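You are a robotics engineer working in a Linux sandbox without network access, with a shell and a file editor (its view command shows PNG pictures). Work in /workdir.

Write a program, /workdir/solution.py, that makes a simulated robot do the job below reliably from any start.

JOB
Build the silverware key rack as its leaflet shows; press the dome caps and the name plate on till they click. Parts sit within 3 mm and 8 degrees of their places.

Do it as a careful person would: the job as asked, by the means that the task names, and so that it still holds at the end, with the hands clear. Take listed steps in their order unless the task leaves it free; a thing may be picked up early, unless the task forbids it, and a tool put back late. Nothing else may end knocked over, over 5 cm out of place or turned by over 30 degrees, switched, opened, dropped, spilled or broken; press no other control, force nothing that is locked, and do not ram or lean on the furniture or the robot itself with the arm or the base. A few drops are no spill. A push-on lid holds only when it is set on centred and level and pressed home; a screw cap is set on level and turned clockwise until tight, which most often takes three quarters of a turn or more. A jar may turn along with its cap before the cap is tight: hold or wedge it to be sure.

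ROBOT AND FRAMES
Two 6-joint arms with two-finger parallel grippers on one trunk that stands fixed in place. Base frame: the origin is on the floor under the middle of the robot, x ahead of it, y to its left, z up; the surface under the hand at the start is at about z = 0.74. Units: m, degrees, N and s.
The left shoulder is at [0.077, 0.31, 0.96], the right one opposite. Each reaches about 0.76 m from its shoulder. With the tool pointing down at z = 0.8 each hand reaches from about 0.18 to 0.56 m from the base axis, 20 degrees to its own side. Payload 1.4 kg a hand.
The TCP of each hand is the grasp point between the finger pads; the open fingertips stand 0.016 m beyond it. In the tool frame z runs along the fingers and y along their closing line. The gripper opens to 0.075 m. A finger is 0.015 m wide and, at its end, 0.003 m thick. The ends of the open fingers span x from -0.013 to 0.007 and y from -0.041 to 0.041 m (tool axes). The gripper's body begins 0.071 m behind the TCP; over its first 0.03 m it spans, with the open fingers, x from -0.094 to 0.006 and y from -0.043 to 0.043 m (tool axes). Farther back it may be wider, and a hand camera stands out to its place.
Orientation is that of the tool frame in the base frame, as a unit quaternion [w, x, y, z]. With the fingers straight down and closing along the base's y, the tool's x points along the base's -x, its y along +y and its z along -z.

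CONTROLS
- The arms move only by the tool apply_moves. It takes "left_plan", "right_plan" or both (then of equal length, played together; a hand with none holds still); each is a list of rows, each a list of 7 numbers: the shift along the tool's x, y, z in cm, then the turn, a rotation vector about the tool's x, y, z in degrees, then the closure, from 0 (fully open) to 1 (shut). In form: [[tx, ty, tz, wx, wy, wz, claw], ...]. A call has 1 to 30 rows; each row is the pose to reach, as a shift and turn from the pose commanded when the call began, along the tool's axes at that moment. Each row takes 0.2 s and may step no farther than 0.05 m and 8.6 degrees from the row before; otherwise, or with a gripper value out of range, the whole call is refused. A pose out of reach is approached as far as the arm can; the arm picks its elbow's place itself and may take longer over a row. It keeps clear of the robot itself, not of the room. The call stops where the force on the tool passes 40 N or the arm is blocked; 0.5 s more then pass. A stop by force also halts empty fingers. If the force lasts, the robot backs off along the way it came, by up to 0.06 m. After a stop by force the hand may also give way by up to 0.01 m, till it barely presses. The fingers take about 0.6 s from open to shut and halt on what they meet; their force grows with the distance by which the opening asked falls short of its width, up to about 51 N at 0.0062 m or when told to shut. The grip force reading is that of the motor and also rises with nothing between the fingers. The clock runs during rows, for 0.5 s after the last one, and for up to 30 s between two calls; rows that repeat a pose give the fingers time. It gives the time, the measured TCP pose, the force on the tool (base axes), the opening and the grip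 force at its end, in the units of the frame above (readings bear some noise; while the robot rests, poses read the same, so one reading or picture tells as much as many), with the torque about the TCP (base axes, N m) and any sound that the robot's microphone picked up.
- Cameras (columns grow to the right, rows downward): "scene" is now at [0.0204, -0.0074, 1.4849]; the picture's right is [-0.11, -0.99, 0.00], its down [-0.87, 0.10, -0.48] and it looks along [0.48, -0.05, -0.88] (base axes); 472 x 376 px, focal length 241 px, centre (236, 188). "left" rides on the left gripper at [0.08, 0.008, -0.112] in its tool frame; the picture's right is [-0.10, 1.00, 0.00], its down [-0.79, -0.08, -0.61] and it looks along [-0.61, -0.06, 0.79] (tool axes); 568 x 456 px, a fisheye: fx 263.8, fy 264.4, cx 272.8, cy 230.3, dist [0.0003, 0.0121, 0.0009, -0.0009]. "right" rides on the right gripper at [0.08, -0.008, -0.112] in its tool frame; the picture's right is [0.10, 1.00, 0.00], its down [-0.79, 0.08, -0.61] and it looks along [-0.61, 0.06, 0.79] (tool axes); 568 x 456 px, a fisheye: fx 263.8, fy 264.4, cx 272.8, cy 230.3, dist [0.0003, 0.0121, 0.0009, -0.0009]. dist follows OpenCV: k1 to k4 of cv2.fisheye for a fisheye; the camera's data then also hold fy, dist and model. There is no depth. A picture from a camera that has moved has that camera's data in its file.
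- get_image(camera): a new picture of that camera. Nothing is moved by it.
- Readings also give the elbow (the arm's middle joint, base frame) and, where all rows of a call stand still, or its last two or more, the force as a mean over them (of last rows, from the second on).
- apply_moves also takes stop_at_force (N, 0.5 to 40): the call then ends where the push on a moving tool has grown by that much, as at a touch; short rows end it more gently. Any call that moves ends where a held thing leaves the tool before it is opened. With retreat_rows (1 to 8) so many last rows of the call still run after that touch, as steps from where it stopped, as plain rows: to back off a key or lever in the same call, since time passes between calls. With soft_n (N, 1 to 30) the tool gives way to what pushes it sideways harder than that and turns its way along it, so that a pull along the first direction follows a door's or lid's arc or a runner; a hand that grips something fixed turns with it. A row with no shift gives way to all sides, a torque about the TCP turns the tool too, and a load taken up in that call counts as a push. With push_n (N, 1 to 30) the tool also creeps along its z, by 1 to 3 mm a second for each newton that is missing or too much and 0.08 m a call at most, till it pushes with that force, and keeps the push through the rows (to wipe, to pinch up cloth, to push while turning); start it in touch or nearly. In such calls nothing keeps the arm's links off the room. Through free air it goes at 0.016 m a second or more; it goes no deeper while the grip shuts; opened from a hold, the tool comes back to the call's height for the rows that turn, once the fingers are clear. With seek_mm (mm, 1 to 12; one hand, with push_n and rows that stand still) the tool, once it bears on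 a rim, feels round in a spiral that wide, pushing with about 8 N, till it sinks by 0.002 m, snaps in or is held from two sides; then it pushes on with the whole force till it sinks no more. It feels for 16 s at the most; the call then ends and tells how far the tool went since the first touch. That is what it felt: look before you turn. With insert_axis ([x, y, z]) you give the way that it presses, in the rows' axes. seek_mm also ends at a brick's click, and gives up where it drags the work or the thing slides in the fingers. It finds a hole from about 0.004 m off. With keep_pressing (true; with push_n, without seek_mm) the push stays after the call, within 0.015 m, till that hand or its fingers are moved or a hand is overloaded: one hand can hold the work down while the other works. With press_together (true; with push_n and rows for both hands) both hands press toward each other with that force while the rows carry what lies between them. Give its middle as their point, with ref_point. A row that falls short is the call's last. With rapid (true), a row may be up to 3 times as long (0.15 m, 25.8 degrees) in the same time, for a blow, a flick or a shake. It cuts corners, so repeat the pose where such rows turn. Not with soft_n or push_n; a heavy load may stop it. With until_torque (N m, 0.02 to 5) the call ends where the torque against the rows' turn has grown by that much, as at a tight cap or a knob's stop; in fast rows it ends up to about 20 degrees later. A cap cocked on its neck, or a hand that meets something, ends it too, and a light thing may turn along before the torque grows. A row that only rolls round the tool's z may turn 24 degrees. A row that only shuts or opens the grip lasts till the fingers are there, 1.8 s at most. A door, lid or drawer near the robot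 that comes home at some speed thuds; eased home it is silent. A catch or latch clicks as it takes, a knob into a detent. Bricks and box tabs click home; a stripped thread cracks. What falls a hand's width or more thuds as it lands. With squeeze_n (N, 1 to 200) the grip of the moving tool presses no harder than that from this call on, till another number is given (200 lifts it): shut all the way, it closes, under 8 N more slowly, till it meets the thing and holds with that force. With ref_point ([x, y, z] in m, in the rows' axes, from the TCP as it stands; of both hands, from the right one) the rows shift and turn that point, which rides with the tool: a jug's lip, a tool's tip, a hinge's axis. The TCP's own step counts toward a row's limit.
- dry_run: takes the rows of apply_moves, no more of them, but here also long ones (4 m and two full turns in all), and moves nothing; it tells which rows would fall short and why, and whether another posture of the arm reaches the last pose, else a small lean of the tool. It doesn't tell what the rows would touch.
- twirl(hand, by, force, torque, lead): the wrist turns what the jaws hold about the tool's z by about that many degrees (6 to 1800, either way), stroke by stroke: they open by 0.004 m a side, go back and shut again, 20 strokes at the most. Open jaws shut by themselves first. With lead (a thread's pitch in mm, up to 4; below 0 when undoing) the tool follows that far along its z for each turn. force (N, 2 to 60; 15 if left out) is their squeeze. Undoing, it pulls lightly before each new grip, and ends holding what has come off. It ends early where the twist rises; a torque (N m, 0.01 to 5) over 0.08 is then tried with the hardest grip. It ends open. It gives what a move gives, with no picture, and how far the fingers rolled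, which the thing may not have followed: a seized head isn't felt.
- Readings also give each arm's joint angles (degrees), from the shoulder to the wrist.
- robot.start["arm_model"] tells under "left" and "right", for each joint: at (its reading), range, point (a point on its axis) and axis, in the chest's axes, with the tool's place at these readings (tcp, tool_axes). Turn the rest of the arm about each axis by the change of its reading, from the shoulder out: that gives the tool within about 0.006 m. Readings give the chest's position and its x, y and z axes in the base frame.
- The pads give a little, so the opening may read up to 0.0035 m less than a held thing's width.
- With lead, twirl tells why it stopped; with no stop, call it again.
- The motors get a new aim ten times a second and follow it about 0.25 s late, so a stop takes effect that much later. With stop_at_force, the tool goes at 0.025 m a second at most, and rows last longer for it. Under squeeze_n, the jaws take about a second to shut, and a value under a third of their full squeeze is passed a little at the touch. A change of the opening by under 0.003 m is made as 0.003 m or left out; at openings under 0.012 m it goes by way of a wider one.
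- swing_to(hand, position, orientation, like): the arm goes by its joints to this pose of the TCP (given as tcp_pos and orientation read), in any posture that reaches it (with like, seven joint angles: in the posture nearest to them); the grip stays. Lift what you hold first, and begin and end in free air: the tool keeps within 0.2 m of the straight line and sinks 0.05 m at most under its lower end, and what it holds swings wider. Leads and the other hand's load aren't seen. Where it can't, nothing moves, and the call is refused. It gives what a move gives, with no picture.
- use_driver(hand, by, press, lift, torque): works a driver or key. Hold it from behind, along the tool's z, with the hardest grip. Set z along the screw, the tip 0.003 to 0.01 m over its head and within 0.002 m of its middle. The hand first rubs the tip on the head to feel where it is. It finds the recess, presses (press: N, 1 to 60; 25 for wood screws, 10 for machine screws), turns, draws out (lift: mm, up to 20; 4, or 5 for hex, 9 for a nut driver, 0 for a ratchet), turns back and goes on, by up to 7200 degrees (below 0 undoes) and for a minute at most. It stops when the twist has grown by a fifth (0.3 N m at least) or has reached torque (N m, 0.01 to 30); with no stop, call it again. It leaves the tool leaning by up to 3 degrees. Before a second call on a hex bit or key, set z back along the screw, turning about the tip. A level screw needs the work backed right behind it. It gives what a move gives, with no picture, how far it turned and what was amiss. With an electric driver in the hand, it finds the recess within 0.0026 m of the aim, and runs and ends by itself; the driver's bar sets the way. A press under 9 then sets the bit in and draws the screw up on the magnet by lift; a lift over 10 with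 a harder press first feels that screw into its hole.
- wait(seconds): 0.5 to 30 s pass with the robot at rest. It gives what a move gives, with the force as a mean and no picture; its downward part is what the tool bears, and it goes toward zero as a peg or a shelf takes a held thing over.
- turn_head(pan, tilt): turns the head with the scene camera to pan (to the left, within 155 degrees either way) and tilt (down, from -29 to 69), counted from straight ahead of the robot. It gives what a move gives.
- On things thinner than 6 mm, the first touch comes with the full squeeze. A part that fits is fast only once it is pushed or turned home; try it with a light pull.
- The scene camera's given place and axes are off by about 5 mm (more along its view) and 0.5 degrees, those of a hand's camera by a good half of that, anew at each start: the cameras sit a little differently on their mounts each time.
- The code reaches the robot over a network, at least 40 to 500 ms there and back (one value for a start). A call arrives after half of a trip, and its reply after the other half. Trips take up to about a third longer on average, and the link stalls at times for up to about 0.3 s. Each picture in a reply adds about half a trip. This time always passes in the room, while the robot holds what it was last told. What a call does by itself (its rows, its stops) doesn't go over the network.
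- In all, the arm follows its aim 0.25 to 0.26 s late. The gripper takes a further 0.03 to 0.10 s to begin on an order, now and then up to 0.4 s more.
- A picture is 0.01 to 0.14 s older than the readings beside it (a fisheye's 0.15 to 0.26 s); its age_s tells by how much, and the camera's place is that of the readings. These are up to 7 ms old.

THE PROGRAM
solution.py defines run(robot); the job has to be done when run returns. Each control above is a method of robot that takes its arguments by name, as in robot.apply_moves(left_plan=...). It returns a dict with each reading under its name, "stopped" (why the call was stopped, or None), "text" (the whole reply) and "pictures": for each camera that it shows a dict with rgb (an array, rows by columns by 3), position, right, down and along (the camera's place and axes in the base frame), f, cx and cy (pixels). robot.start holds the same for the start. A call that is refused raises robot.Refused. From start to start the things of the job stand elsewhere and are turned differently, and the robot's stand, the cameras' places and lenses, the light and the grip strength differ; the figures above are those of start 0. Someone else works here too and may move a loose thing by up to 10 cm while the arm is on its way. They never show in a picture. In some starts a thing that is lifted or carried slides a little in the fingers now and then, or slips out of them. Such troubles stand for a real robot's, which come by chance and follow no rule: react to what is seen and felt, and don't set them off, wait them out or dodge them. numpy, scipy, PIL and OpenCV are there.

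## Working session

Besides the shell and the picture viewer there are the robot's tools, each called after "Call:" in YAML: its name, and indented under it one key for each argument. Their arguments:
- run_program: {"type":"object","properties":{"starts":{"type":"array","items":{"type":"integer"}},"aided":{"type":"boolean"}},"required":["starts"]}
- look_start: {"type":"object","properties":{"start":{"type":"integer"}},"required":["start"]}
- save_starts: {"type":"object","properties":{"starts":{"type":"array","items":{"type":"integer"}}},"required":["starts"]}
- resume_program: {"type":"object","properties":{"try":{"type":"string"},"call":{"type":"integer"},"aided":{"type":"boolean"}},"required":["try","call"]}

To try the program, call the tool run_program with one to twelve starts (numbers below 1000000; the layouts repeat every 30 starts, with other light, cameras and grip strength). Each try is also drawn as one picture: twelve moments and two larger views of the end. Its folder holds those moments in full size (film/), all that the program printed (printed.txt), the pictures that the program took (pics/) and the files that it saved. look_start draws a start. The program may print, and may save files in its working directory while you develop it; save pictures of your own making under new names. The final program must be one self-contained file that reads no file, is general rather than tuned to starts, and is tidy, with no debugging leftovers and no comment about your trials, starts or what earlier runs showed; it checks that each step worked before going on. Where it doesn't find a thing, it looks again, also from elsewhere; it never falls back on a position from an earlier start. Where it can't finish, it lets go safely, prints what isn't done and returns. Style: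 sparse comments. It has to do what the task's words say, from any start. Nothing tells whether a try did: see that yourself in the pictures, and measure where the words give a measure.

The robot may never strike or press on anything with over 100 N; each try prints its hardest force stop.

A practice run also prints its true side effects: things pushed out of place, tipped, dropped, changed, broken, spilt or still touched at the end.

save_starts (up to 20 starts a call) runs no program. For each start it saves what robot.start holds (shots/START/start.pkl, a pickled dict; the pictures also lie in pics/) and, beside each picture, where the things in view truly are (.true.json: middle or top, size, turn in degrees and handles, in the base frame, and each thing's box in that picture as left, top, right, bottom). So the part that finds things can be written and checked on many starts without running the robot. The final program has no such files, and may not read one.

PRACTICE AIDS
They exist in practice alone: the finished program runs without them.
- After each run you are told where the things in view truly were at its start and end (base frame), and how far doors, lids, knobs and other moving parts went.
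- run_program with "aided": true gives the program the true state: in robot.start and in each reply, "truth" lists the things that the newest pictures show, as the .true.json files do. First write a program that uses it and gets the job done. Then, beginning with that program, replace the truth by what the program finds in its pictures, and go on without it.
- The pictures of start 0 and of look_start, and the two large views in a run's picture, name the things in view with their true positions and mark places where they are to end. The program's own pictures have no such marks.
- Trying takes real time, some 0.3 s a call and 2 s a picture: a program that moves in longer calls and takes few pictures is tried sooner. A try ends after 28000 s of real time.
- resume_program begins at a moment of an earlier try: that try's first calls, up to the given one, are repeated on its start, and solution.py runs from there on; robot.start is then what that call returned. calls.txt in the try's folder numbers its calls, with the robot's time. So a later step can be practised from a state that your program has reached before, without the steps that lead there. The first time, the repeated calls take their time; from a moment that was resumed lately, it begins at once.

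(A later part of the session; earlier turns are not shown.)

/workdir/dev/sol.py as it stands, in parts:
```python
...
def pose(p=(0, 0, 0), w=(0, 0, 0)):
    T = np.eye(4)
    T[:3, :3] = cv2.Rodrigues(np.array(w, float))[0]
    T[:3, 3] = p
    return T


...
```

View /tmp/a.png

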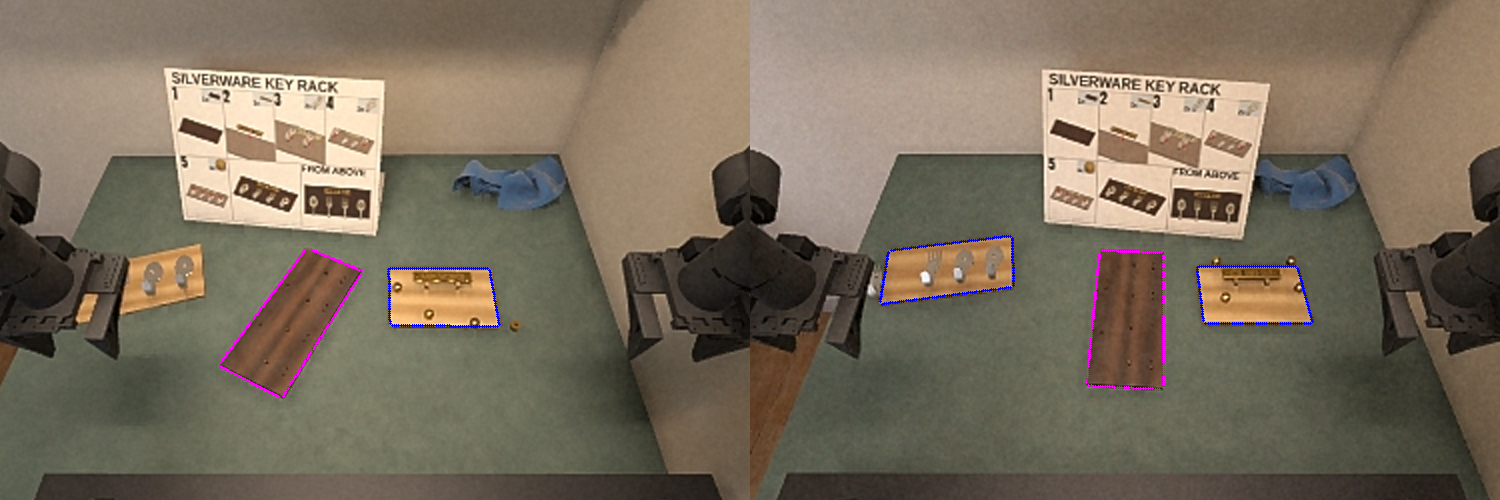

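Call:
run_program:
  starts: [68,79,87,78,82,70,66,80]
  aided: true

```text
start 68: the program ran to its end; ended at 2008 s after 645 calls; force stops 0; side effects: none; picture: runs/029_start68/film.png
truly, at the start (base frame, m): key rack plank middle [0.478, 0.098, 0.749], turned -12.0 degrees; spoon hook middle [0.513, 0.353, 0.769], turned -85.0 degrees; fork hook middle [0.505, 0.472, 0.769], turned -85.0 degrees; fork hook middle [0.531, 0.527, 0.764], turned 102.0 degrees; spoon hook middle [0.519, 0.293, 0.769], turned -85.0 degrees; dome cap middle [0.528, -0.075, 0.747], turned 45.0 degrees; dome cap middle [0.481, -0.251, 0.755], turned -108.0 degrees; dome cap middle [0.509, -0.312, 0.747], turned 106.0 degrees; dome cap middle [0.435, -0.109, 0.751], turned -35.0 degrees; name plate middle [0.545, -0.2, 0.762], turned -90.0 degrees; trim board middle [0.51, -0.2, 0.75], turned -90.0 degrees; hook board middle [0.514, 0.383, 0.744], turned -85.0 degrees
truly, at the end (base frame, m): key rack plank middle [0.296, 0.023, 0.749], turned 88.0 degrees; spoon hook middle [0.513, 0.353, 0.769], turned -85.0 degrees; fork hook middle [0.312, -0.022, 0.776], turned -33.0 degrees; fork hook middle [0.317, -0.014, 0.772], turned 87.0 degrees; spoon hook middle [0.519, 0.293, 0.769], turned -85.0 degrees; dome cap middle [0.528, -0.075, 0.747], turned 45.0 degrees; dome cap middle [0.481, -0.251, 0.755], turned -108.0 degrees; dome cap middle [0.509, -0.312, 0.747], turned 106.0 degrees; dome cap middle [0.435, -0.108, 0.751], turned -34.0 degrees; name plate middle [0.25, 0.025, 0.753], turned 88.0 degrees; hook board middle [0.514, 0.383, 0.744], turned -85.0 degrees; trim board middle [0.51, -0.2, 0.75], turned -90.0 degrees
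fitted 2 views 253 picks 8 snaps 1 real 1851s cpu 456
e held thing left the tool; the commanded pose is now the measured one; e held thing left the tool; the commanded pose is now the measured one; TROUBLE no fork is to be found; TROUBLE no fork is to be found; TROUBLE no fork is to be found; TROUBLE no fork is to be found; TROUBLE the fork is not in the hand; TROUBLE the fork is not in the hand

start 79: the program ran to its end; ended at 650 s after 276 calls; force stops 1, the hardest at 40 N; side effects: none; picture: runs/029_start79/film.png
truly, at the start (base frame, m): key rack plank middle [0.466, -0.064, 0.749], turned 178.0 degrees; spoon hook middle [0.51, 0.218, 0.769], turned -88.0 degrees; fork hook middle [0.442, 0.37, 0.77], turned -104.0 degrees; fork hook middle [0.612, 0.3, 0.752], turned 85.0 degrees; spoon hook middle [0.512, 0.159, 0.769], turned -88.0 degrees; dome cap middle [0.499, -0.461, 0.747], turned 29.0 degrees; dome cap middle [0.492, -0.292, 0.755], turned 56.0 degrees; dome cap middle [0.478, -0.374, 0.755], turned -90.0 degrees; dome cap middle [0.586, -0.416, 0.747], turned 1.0 degrees; name plate middle [0.545, -0.35, 0.762], turned -90.0 degrees; hook board middle [0.512, 0.249, 0.744], turned -88.0 degrees; trim board middle [0.51, -0.35, 0.75], turned -90.0 degrees
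truly, at the end (base frame, m): key rack plank middle [0.282, 0.021, 0.749], turned 94.0 degrees; spoon hook middle [0.51, 0.218, 0.769], turned -88.0 degrees; fork hook middle [0.308, -0.012, 0.772], turned 94.0 degrees; fork hook middle [0.612, 0.3, 0.752], turned 85.0 degrees; spoon hook middle [0.512, 0.159, 0.769], turned -88.0 degrees; dome cap middle [0.499, -0.461, 0.747], turned 29.0 degrees; dome cap middle [0.492, -0.292, 0.755], turned 56.0 degrees; dome cap middle [0.478, -0.374, 0.755], turned -90.0 degrees; dome cap middle [0.586, -0.416, 0.747], turned 1.0 degrees; name plate middle [0.237, 0.018, 0.753], turned 94.0 degrees; trim board middle [0.51, -0.35, 0.75], turned -90.0 degrees; hook board middle [0.512, 0.249, 0.744], turned -88.0 degrees
fitted 2 views 86 picks 4 snaps 1 real 591s cpu 82
e held thing left the tool; the commanded pose is now the measured one; e held thing left the tool; the commanded pose is now the measured one; s are from after the stop); the commanded pose is now the measured one; TROUBLE no way to grasp the fork; TROUBLE no way to grasp the fork; TROUBLE no way to grasp the fork; TROUBLE no way to grasp the fork; TROUBLE no way to grasp the fork

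start 87: the program ran to its end; ended at 1646 s after 754 calls; force stops 0; side effects: none; picture: runs/029_start87/film.png
truly, at the start (base frame, m): key rack plank middle [0.467, -0.022, 0.749], turned 164.0 degrees; spoon hook middle [0.546, 0.264, 0.769], turned -104.0 degrees; fork hook middle [0.577, 0.38, 0.769], turned -104.0 degrees; fork hook middle [0.563, 0.322, 0.769], turned -104.0 degrees; spoon hook middle [0.532, 0.206, 0.769], turned -104.0 degrees; dome cap middle [0.516, -0.425, 0.747], turned -25.0 degrees; dome cap middle [0.415, -0.245, 0.747], turned 129.0 degrees; dome cap middle [0.587, -0.4, 0.747], turned 101.0 degrees; dome cap middle [0.437, -0.406, 0.747], turned 141.0 degrees; name plate middle [0.545, -0.3, 0.762], turned -90.0 degrees; trim board middle [0.51, -0.3, 0.75], turned -90.0 degrees; hook board middle [0.557, 0.292, 0.744], turned -104.0 degrees
truly, at the end (base frame, m): key rack plank middle [0.269, 0.016, 0.749], turned 92.0 degrees; spoon hook middle [0.291, 0.122, 0.772], turned 91.0 degrees; fork hook middle [0.292, -0.018, 0.772], turned 91.0 degrees; fork hook middle [0.291, 0.052, 0.772], turned 92.0 degrees; spoon hook middle [0.297, -0.088, 0.772], turned 91.0 degrees; dome cap middle [0.278, -0.089, 0.76], turned 157.0 degrees; dome cap middle [0.274, 0.051, 0.76], turned -146.0 degrees; dome cap middle [0.276, -0.019, 0.76], turned 162.0 degrees; dome cap middle [0.272, 0.121, 0.76], turned -23.0 degrees; name plate middle [0.223, 0.015, 0.753], turned 91.0 degrees; trim board middle [0.509, -0.302, 0.75], turned -90.0 degrees; hook board middle [0.557, 0.292, 0.744], turned -104.0 degrees
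fitted 9 views 249 picks 20 snaps 5 real 1740s cpu 82
e held thing left the tool; the commanded pose is now the measured one; e held thing left the tool; the commanded pose is now the measured one; TROUBLE the cap does not go onto its pins; TROUBLE the cap does not go onto its pins; TROUBLE the cap does not go onto its pins

start 78: the program ran to its end; ended at 1104 s after 524 calls; force stops 0; side effects: none; picture: runs/029_start78/film.png
truly, at the start (base frame, m): key rack plank middle [0.496, 0.016, 0.749], turned 136.0 degrees; spoon hook middle [0.517, 0.283, 0.769], turned -89.0 degrees; fork hook middle [0.448, 0.435, 0.769], turned -105.0 degrees; fork hook middle [0.663, 0.472, 0.761], turned 5.0 degrees; spoon hook middle [0.518, 0.223, 0.769], turned -89.0 degrees; dome cap middle [0.501, -0.276, 0.755], turned -163.0 degrees; dome cap middle [0.585, -0.164, 0.751], turned 178.0 degrees; dome cap middle [0.433, -0.353, 0.747], turned 71.0 degrees; dome cap middle [0.586, -0.317, 0.747], turned -11.0 degrees; name plate middle [0.545, -0.25, 0.762], turned -90.0 degrees; trim board middle [0.51, -0.25, 0.75], turned -90.0 degrees; hook board middle [0.52, 0.313, 0.744], turned -89.0 degrees
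truly, at the end (base frame, m): key rack plank middle [0.297, 0.016, 0.749], turned 94.0 degrees; spoon hook middle [0.316, 0.122, 0.772], turned 94.0 degrees; fork hook middle [0.321, -0.018, 0.772], turned 94.0 degrees; fork hook middle [0.317, 0.052, 0.772], turned 94.0 degrees; spoon hook middle [0.329, -0.088, 0.772], turned 93.0 degrees; dome cap middle [0.296, 0.121, 0.76], turned 142.0 degrees; dome cap middle [0.305, -0.019, 0.76], turned -127.0 degrees; dome cap middle [0.301, 0.051, 0.76], turned 71.0 degrees; dome cap middle [0.31, -0.089, 0.76], turned 77.0 degrees; name plate middle [0.251, 0.013, 0.753], turned 94.0 degrees; trim board middle [0.508, -0.251, 0.75], turned -89.0 degrees; hook board middle [0.52, 0.313, 0.744], turned -89.0 degrees
fitted 9 views 166 picks 15 snaps 5 real 1071s cpu 72
e held thing left the tool; the commanded pose is now the measured one; TROUBLE a pose was out of reach

start 82: the program ran to its end; ended at 1533 s after 614 calls; force stops 0; side effects: none; picture: runs/029_start82/film.png
truly, at the start (base frame, m): key rack plank middle [0.463, 0.15, 0.749], turned -26.0 degrees; spoon hook middle [0.542, 0.437, 0.769], turned -74.0 degrees; fork hook middle [0.513, 0.57, 0.769], turned 83.0 degrees; fork hook middle [0.529, 0.496, 0.769], turned -74.0 degrees; spoon hook middle [0.558, 0.38, 0.769], turned -74.0 degrees; dome cap middle [0.461, -0.099, 0.755], turned 35.0 degrees; dome cap middle [0.52, -0.042, 0.755], turned 73.0 degrees; dome cap middle [0.442, -0.18, 0.755], turned -20.0 degrees; dome cap middle [0.438, -0.255, 0.747], turned -8.0 degrees; name plate middle [0.539, -0.129, 0.762], turned -91.0 degrees; trim board middle [0.504, -0.128, 0.75], turned -91.0 degrees; hook board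 middle [0.538, 0.467, 0.744], turned -74.0 degrees
truly, at the end (base frame, m): key rack plank middle [0.303, 0.025, 0.749], turned 86.0 degrees; spoon hook middle [0.322, -0.081, 0.772], turned 86.0 degrees; fork hook middle [0.323, -0.011, 0.772], turned 86.0 degrees; fork hook middle [0.328, 0.059, 0.772], turned 87.0 degrees; spoon hook middle [0.336, 0.129, 0.772], turned 87.0 degrees; dome cap middle [0.316, 0.13, 0.76], turned -42.0 degrees; dome cap middle [0.307, -0.01, 0.76], turned -142.0 degrees; dome cap middle [0.312, 0.06, 0.76], turned -51.0 degrees; dome cap middle [0.302, -0.08, 0.76], turned 127.0 degrees; name plate middle [0.257, 0.028, 0.753], turned 86.0 degrees; hook board middle [0.538, 0.467, 0.744], turned -74.0 degrees; trim board middle [0.504, -0.128, 0.75], turned -91.0 degrees
fitted 9 views 198 picks 18 snaps 5 real 1520s cpu 74
TROUBLE the cap does not go onto its pins

start 70: the program ran to its end; ended at 1164 s after 565 calls; force stops 0; side effects: none; picture: runs/029_start70/film.png
truly, at the start (base frame, m): key rack plank middle [0.465, -0.085, 0.749], turned -93.0 degrees; spoon hook middle [0.533, 0.208, 0.769], turned -97.0 degrees; fork hook middle [0.549, 0.327, 0.769], turned -96.0 degrees; fork hook middle [0.543, 0.267, 0.769], turned -96.0 degrees; spoon hook middle [0.526, 0.148, 0.769], turned -96.0 degrees; dome cap middle [0.588, -0.384, 0.747], turned 22.0 degrees; dome cap middle [0.414, -0.27, 0.747], turned 123.0 degrees; dome cap middle [0.584, -0.428, 0.751], turned 53.0 degrees; dome cap middle [0.58, -0.24, 0.747], turned 38.0 degrees; name plate middle [0.545, -0.35, 0.762], turned -90.0 degrees; trim board middle [0.51, -0.35, 0.75], turned -90.0 degrees; hook board middle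 [0.54, 0.237, 0.744], turned -96.0 degrees
truly, at the end (base frame, m): key rack plank middle [0.278, 0.019, 0.749], turned 95.0 degrees; spoon hook middle [0.312, -0.083, 0.772], turned 95.0 degrees; fork hook middle [0.303, -0.013, 0.772], turned 95.0 degrees; fork hook middle [0.298, 0.057, 0.772], turned 95.0 degrees; spoon hook middle [0.294, 0.126, 0.772], turned 95.0 degrees; dome cap middle [0.281, 0.055, 0.76], turned 177.0 degrees; dome cap middle [0.293, -0.085, 0.76], turned 31.0 degrees; dome cap middle [0.287, -0.015, 0.76], turned 19.0 degrees; dome cap middle [0.275, 0.124, 0.76], turned 102.0 degrees; name plate middle [0.232, 0.015, 0.753], turned 95.0 degrees; trim board middle [0.51, -0.35, 0.75], turned -90.0 degrees; hook board middle [0.54, 0.237, 0.744], turned -96.0 degrees
fitted 9 views 182 picks 18 snaps 5 real 1148s cpu 85
e held thing left the tool; the commanded pose is now the measured one

start 66: the program ran to its end; ended at 1494 s after 570 calls; force stops 0; side effects: none; picture: runs/029_start66/film.png
truly, at the start (base frame, m): key rack plank middle [0.463, 0.022, 0.749], turned 10.0 degrees; spoon hook middle [0.506, 0.305, 0.769], turned -90.0 degrees; fork hook middle [0.509, 0.425, 0.769], turned -90.0 degrees; fork hook middle [0.509, 0.365, 0.769], turned -90.0 degrees; spoon hook middle [0.592, 0.198, 0.764], turned 93.0 degrees; dome cap middle [0.602, -0.335, 0.748], turned -15.0 degrees; dome cap middle [0.463, -0.36, 0.747], turned 146.0 degrees; dome cap middle [0.433, -0.191, 0.747], turned -149.0 degrees; dome cap middle [0.587, -0.207, 0.747], turned 2.0 degrees; name plate middle [0.545, -0.25, 0.762], turned -90.0 degrees; trim board middle [0.51, -0.25, 0.75], turned -90.0 degrees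; hook board middle [0.51, 0.335, 0.744], turned -90.0 degrees
truly, at the end (base frame, m): key rack plank middle [0.291, 0.019, 0.749], turned 88.0 degrees; spoon hook middle [0.314, -0.087, 0.772], turned 88.0 degrees; fork hook middle [0.315, 0.053, 0.772], turned 88.0 degrees; fork hook middle [0.312, -0.016, 0.772], turned 88.0 degrees; spoon hook middle [0.322, 0.124, 0.772], turned 88.0 degrees; dome cap middle [0.293, -0.086, 0.76], turned 89.0 degrees; dome cap middle [0.299, 0.054, 0.76], turned -126.0 degrees; dome cap middle [0.302, 0.124, 0.76], turned 147.0 degrees; dome cap middle [0.296, -0.016, 0.76], turned 41.0 degrees; name plate middle [0.245, 0.021, 0.753], turned 88.0 degrees; trim board middle [0.51, -0.25, 0.75], turned -90.0 degrees; hook board middle [0.51, 0.335, 0.744], turned -90.0 degrees
fitted 9 views 179 picks 18 snaps 5 real 1391s cpu 73
e held thing left the tool; the commanded pose is now the measured one; TROUBLE the cap is not in the hand

start 80: the program ran to its end; ended at 1624 s after 668 calls; force stops 0; side effects: none; picture: runs/029_start80/film.png
truly, at the start (base frame, m): key rack plank middle [0.475, 0.076, 0.749], turned -88.0 degrees; spoon hook middle [0.514, 0.396, 0.769], turned -90.0 degrees; fork hook middle [0.517, 0.516, 0.769], turned -90.0 degrees; fork hook middle [0.517, 0.456, 0.769], turned -90.0 degrees; spoon hook middle [0.514, 0.336, 0.769], turned -90.0 degrees; dome cap middle [0.458, -0.189, 0.755], turned 151.0 degrees; dome cap middle [0.588, -0.171, 0.747], turned -175.0 degrees; dome cap middle [0.508, -0.198, 0.755], turned 145.0 degrees; dome cap middle [0.511, -0.11, 0.755], turned -163.0 degrees; name plate middle [0.545, -0.2, 0.762], turned -90.0 degrees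; hook board middle [0.517, 0.426, 0.744], turned -90.0 degrees; trim board middle [0.51, -0.2, 0.75], turned -90.0 degrees
truly, at the end (base frame, m): key rack plank middle [0.288, 0.023, 0.749], turned 84.0 degrees; spoon hook middle [0.304, -0.084, 0.772], turned 84.0 degrees; fork hook middle [0.314, 0.055, 0.772], turned 84.0 degrees; fork hook middle [0.307, -0.014, 0.772], turned 84.0 degrees; spoon hook middle [0.325, 0.124, 0.772], turned 84.0 degrees; dome cap middle [0.305, 0.127, 0.76], turned -49.0 degrees; dome cap middle [0.291, -0.012, 0.76], turned -135.0 degrees; dome cap middle [0.298, 0.057, 0.76], turned 104.0 degrees; dome cap middle [0.284, -0.082, 0.76], turned -108.0 degrees; name plate middle [0.242, 0.028, 0.753], turned 84.0 degrees; hook board middle [0.517, 0.426, 0.744], turned -90.0 degrees; trim board middle [0.51, -0.2, 0.75], turned -90.0 degrees
fitted 9 views 235 picks 17 snaps 5 real 1553s cpu 214
e held thing left the tool; the commanded pose is now the measured one; TROUBLE the spoon has moved; TROUBLE the cap has moved
```

```bash
cd /workdir; cat > lg.sh <<'E'
#!/bin/bash
# lg.sh RUN FROM_PATTERN N
awk -v p="$2" 'index($0,p){f=1} f' runs/$1/log.txt | grep -v '^$\|^STATE\|^> free_hands\|^[a-z]*: ' | sed -e 's/\[v\([0-9]*\) t[0-9]*\]/v\1/g' -e 's/  */ /g' -e 's/\.0,/,/g' -e 's/\.0\]/]/g' -e 's/; the commanded pose.*//' | cut -c1-${4:-200} | head -${3:-40}
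E
chmod +x lg.sh; ./lg.sh 029_start68 "=== MOUNT fork [35" 34; echo; ./lg.sh 029_start79 "> drag" 16; ./lg.sh 029_start79 "=== MOUNT fork [35" 8
```

```text
=== MOUNT fork [35. -6. 0.]
v63 p17/18 v64 detect [('spoon', [509, 293, 758], 0, 0.63), ('spoon', [503, 353, 758], 0, 0.56), ('fork', [683, 219, 755], 44, 0.41)]
v65 p100/100 v66 p75/75 detect [('spoon', [503, 353, 758], 0, 0.52)]
v67 p178/178 v68 p158/159 detect [('fork', [308, -17, 763], 21, 0.55)]
v69 p60/62 v70 detect [('spoon', [509, 293, 758], 0, 0.67), ('spoon', [504, 354, 758], 0, 0.59)]
v71 v72 detect [('spoon', [509, 293, 758], 0, 0.69), ('spoon', [503, 353, 758], 0, 0.6), ('fork', [683, 223, 758], 44, 0.44)]
v73 v74 p56/58 detect [('fork', [726, -147, 748], 0, 0.48)]
v75 p52/54 v76 p74/74 detect []
v77 v78 detect []
 TROUBLE no fork is to be found
 TRUE fork hook [0.312, -0.022, 0.776] -33.0 22 [0.745, 0.807] rel [-44.4 -17.6 26. ] -121
 TRUE fork hook [0.317, -0.014, 0.772] 87.0 0 [0.75, 0.793] rel [-36.2 -22.3 22. ] -1
v79 p158/158 
=== MOUNT fork [35. -6. 0.]
v80 p19/19 v81 detect [('spoon', [509, 293, 758], 0, 0.64), ('spoon', [503, 353, 758], 0, 0.59), ('fork', [739, 273, 748], 0, 0.42)]
v82 p98/98 v83 p74/74 detect [('spoon', [503, 353, 758], 0, 0.53)]
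v84 p178/178 v85 p159/161 detect [('fork', [313, -14, 758], 0, 0.58)]
v86 p57/61 v87 detect [('spoon', [509, 294, 758], 0, 0.65), ('spoon', [504, 354, 758], 0, 0.61), ('fork', [677, 153, 758], 44, 0.41), ('fork', [672, -48, 754], 43, 0.4)]
v88 v89 detect []
v90 v91 detect []
v92 v93 detect []
v94 v95 detect [('fork', [750, 48, 757], 34, 0.44)]
v96 v97 detect [('spoon', [510, 294, 758], 0, 0.71), ('spoon', [504, 354, 759], 0, 0.59), ('fork', [687, 215, 754], 43, 0.47)]
v98 v99 p55/56 detect [('fork', [727, -148, 748], 0, 0.47)]
v100 p53/53 v101 p76/76 detect []
v102 v103 detect []
 TROUBLE no fork is to be found
 TRUE fork hook [0.312, -0.022, 0.776] -33.0 22 [0.745, 0.807] rel [-44.4 -17.6 26. ] -121
 TRUE fork hook [0.317, -0.014, 0.772] 87.0 0 [0.75, 0.793] rel [-36.2 -22.3 22. ] -1
v104 p158/158 
=== MOUNT fork [35. -6. 0.]
v105 p17/17 v106 detect [('spoon', [509, 294, 758], 0, 0.65), ('spoon', [504, 354, 758], 0, 0.58), ('fork', [748, 257, 755], 14, 0.41), ('fork', [685, 220, 755], 44, 0.41)]
v107 p99/99 v108 p75/75 detect [('spoon', [504, 353, 758], 0, 0.51)]
v109 p179/179 v110 p160/161 detect [('fork', [309, -17, 764], 21, 0.55)]

v7 p169/169 > drag_plank
v8 p103/104 settle [ 2.1 1. -1.2] v9 p77/77 settle [-1.5 1.9 -2.9] STOPPED apply_moves stopped in row 14 (left hand): the held thing left the tool
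 TROUBLE stopped in row 14 (left hand): the held thing left the tool
v10 p177/177 > drag_plank
v11 p96/96 settle [-1.7 1.6 -0.4] v12 p82/82 settle [ 0.9 -1.5 1.1] STOPPED apply_moves stopped in row 14 (left hand): the held thing left the tool
 TROUBLE stopped in row 14 (left hand): the held thing left the tool
v13 p169/169 > drag_plank
v14 p96/96 settle [ 0.5 -1.3 1.2] v15 p83/83 settle [-0.2 -0.5 1. ] v16 p158/158 > drag_plank
v17 p96/96 settle [ 1.1 -1.5 -1.2] v18 p76/76 settle [-1.3 -0. 1.1] v19 p160/160 
=== MOUNT plate [ 0. 46. 0.7]
v20 v21 p21/21 detect [('plate', [538, -364, 763], 0, 0.75)]
> pick right
v22 settle [-2. -2. -0.8] v23 settle [1.2 0.8 3. ] STOPPED apply_moves stopped in row 2 (right hand): the force on the tool passed its limit at 40 N (the readings are from after the stop)
 TROUBLE stopped in row 2 (right hand): the force on the tool passed its limit at 40 N (the readings are from after the stop)
v24 p163/163 
=== MOUNT plate [ 0. 46. 0.7]
=== MOUNT fork [35. -6. 0.]
v56 h20/36 v57 detect []
v58 v59 detect [('spoon', [515, 138, 759], 0, 0.61), ('spoon', [515, 202, 758], 0, 0.52), ('spoon', [617, 285, 757], 86, 0.46), ('fork', [769, 44, 754], 34, 0.43), ('fork', [796, -101, 754], 26, 0.42)
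v60 p54/54 v61 detect []
v62 p45/45 v63 detect [('spoon', [517, 198, 758], 0, 0.65), ('spoon', [517, 138, 758], 0, 0.65), ('fork', [620, 271, 755], 44, 0.49)]
v64 v65 detect [('fork', [616, 276, 753], 88, 0.54)]
 TROUBLE no way to grasp the fork
 TRUE fork hook [0.308, -0.012, 0.772] 94.0 0 [0.75, 0.793] rel [-34.7 -23.6 22. ] 0
```

```bash
cd /workdir; wc -l src/*; cat build.py; cat lg.sh; cat dev/ed.py; ls dev runs
```

```text
  196 src/a_core.py
  229 src/b_shapes.py
  234 src/c_arm.py
  184 src/d_world.py
  298 src/e_see.py
  212 src/f_plan.py
  413 src/g_job.py
 1766 total
import sys,glob
parts=[f for f in sorted(glob.glob('/workdir/src/[a-y]_*.py'))]
src=''.join(open(f).read() for f in parts)
open('/workdir/dev/sol.py','w').write(src)
if len(sys.argv)>1:
    if sys.argv[1]!='final': src+='\n\n'+open('/workdir/exp/dbg.py').read()+'\n'+open(f'/workdir/exp/{sys.argv[1]}.py').read()
    open('/workdir/solution.py','w').write(src)
#!/bin/bash
# lg.sh RUN FROM_PATTERN N
awk -v p="$2" 'index($0,p){f=1} f' runs/$1/log.txt | grep -v '^$\|^STATE\|^> free_hands\|^[a-z]*: ' | sed -e 's/\[v\([0-9]*\) t[0-9]*\]/v\1/g' -e 's/  */ /g' -e 's/\.0,/,/g' -e 's/\.0\]/]/g' -e 's/; the commanded pose.*//' | cut -c1-${4:-200} | head -${3:-40}
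def sub(f,a,b,n=1):
    s=open(f).read();assert s.count(a)>=1,(f,a);open(f,'w').write(s.replace(a,b) if n==0 else s.replace(a,b,n))
def block(f,start,end,new):
    s=open(f).read();i=s.index(start);j=s.index(end,i) if end else len(s);open(f,'w').write(s[:i]+new+s[j:])
A,B,C,D,E,F,G=['/workdir/src/'+n+'.py' for n in ('a_core','b_shapes','c_arm','d_world','e_see','f_plan','g_job')]
dev:
V10.pkl
V4.pkl
__pycache__
ds.py
ed.py
k2.py
kin.py
mo.py
mock.py
mont.py
pf.py
plankviews.pkl
sol.py
t1.py
t10.py
t11.py
t2.py
t3.py
t4.py
t5.py
t6.py
t7.py
t8.py
t9.py
u1.py
u10.py
u11.py
u12.py
u13.py
u2.py
u3.py
u4.py
u5.py
u6.py
u7.py
u8.py
u9.py
v0.py
vw.py

runs:
003_start4
004_start0
005_start10
005_start4
006_start1
006_start3
007_start1
007_start3
008_start1
008_start3
009_start34
009_start49
010_start52
011_start34
011_start36
011_start38
011_start41
011_start48
011_start49
011_start52
011_start53
011_start57
011_start59
012_start0
013_start0
014_start0
015_start0
016_start0
017_start0
018_start0
019_start0
020_start0
021_start0
022_start0
023_start0
024_start0
025_start1
025_start7
026_start1
026_start7
027_start38
027_start4
027_start48
027_start49
027_start57
027_start7
028_start7
029_start66
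029_start68
029_start70
029_start78
029_start79
029_start80
029_start82
029_start87
```

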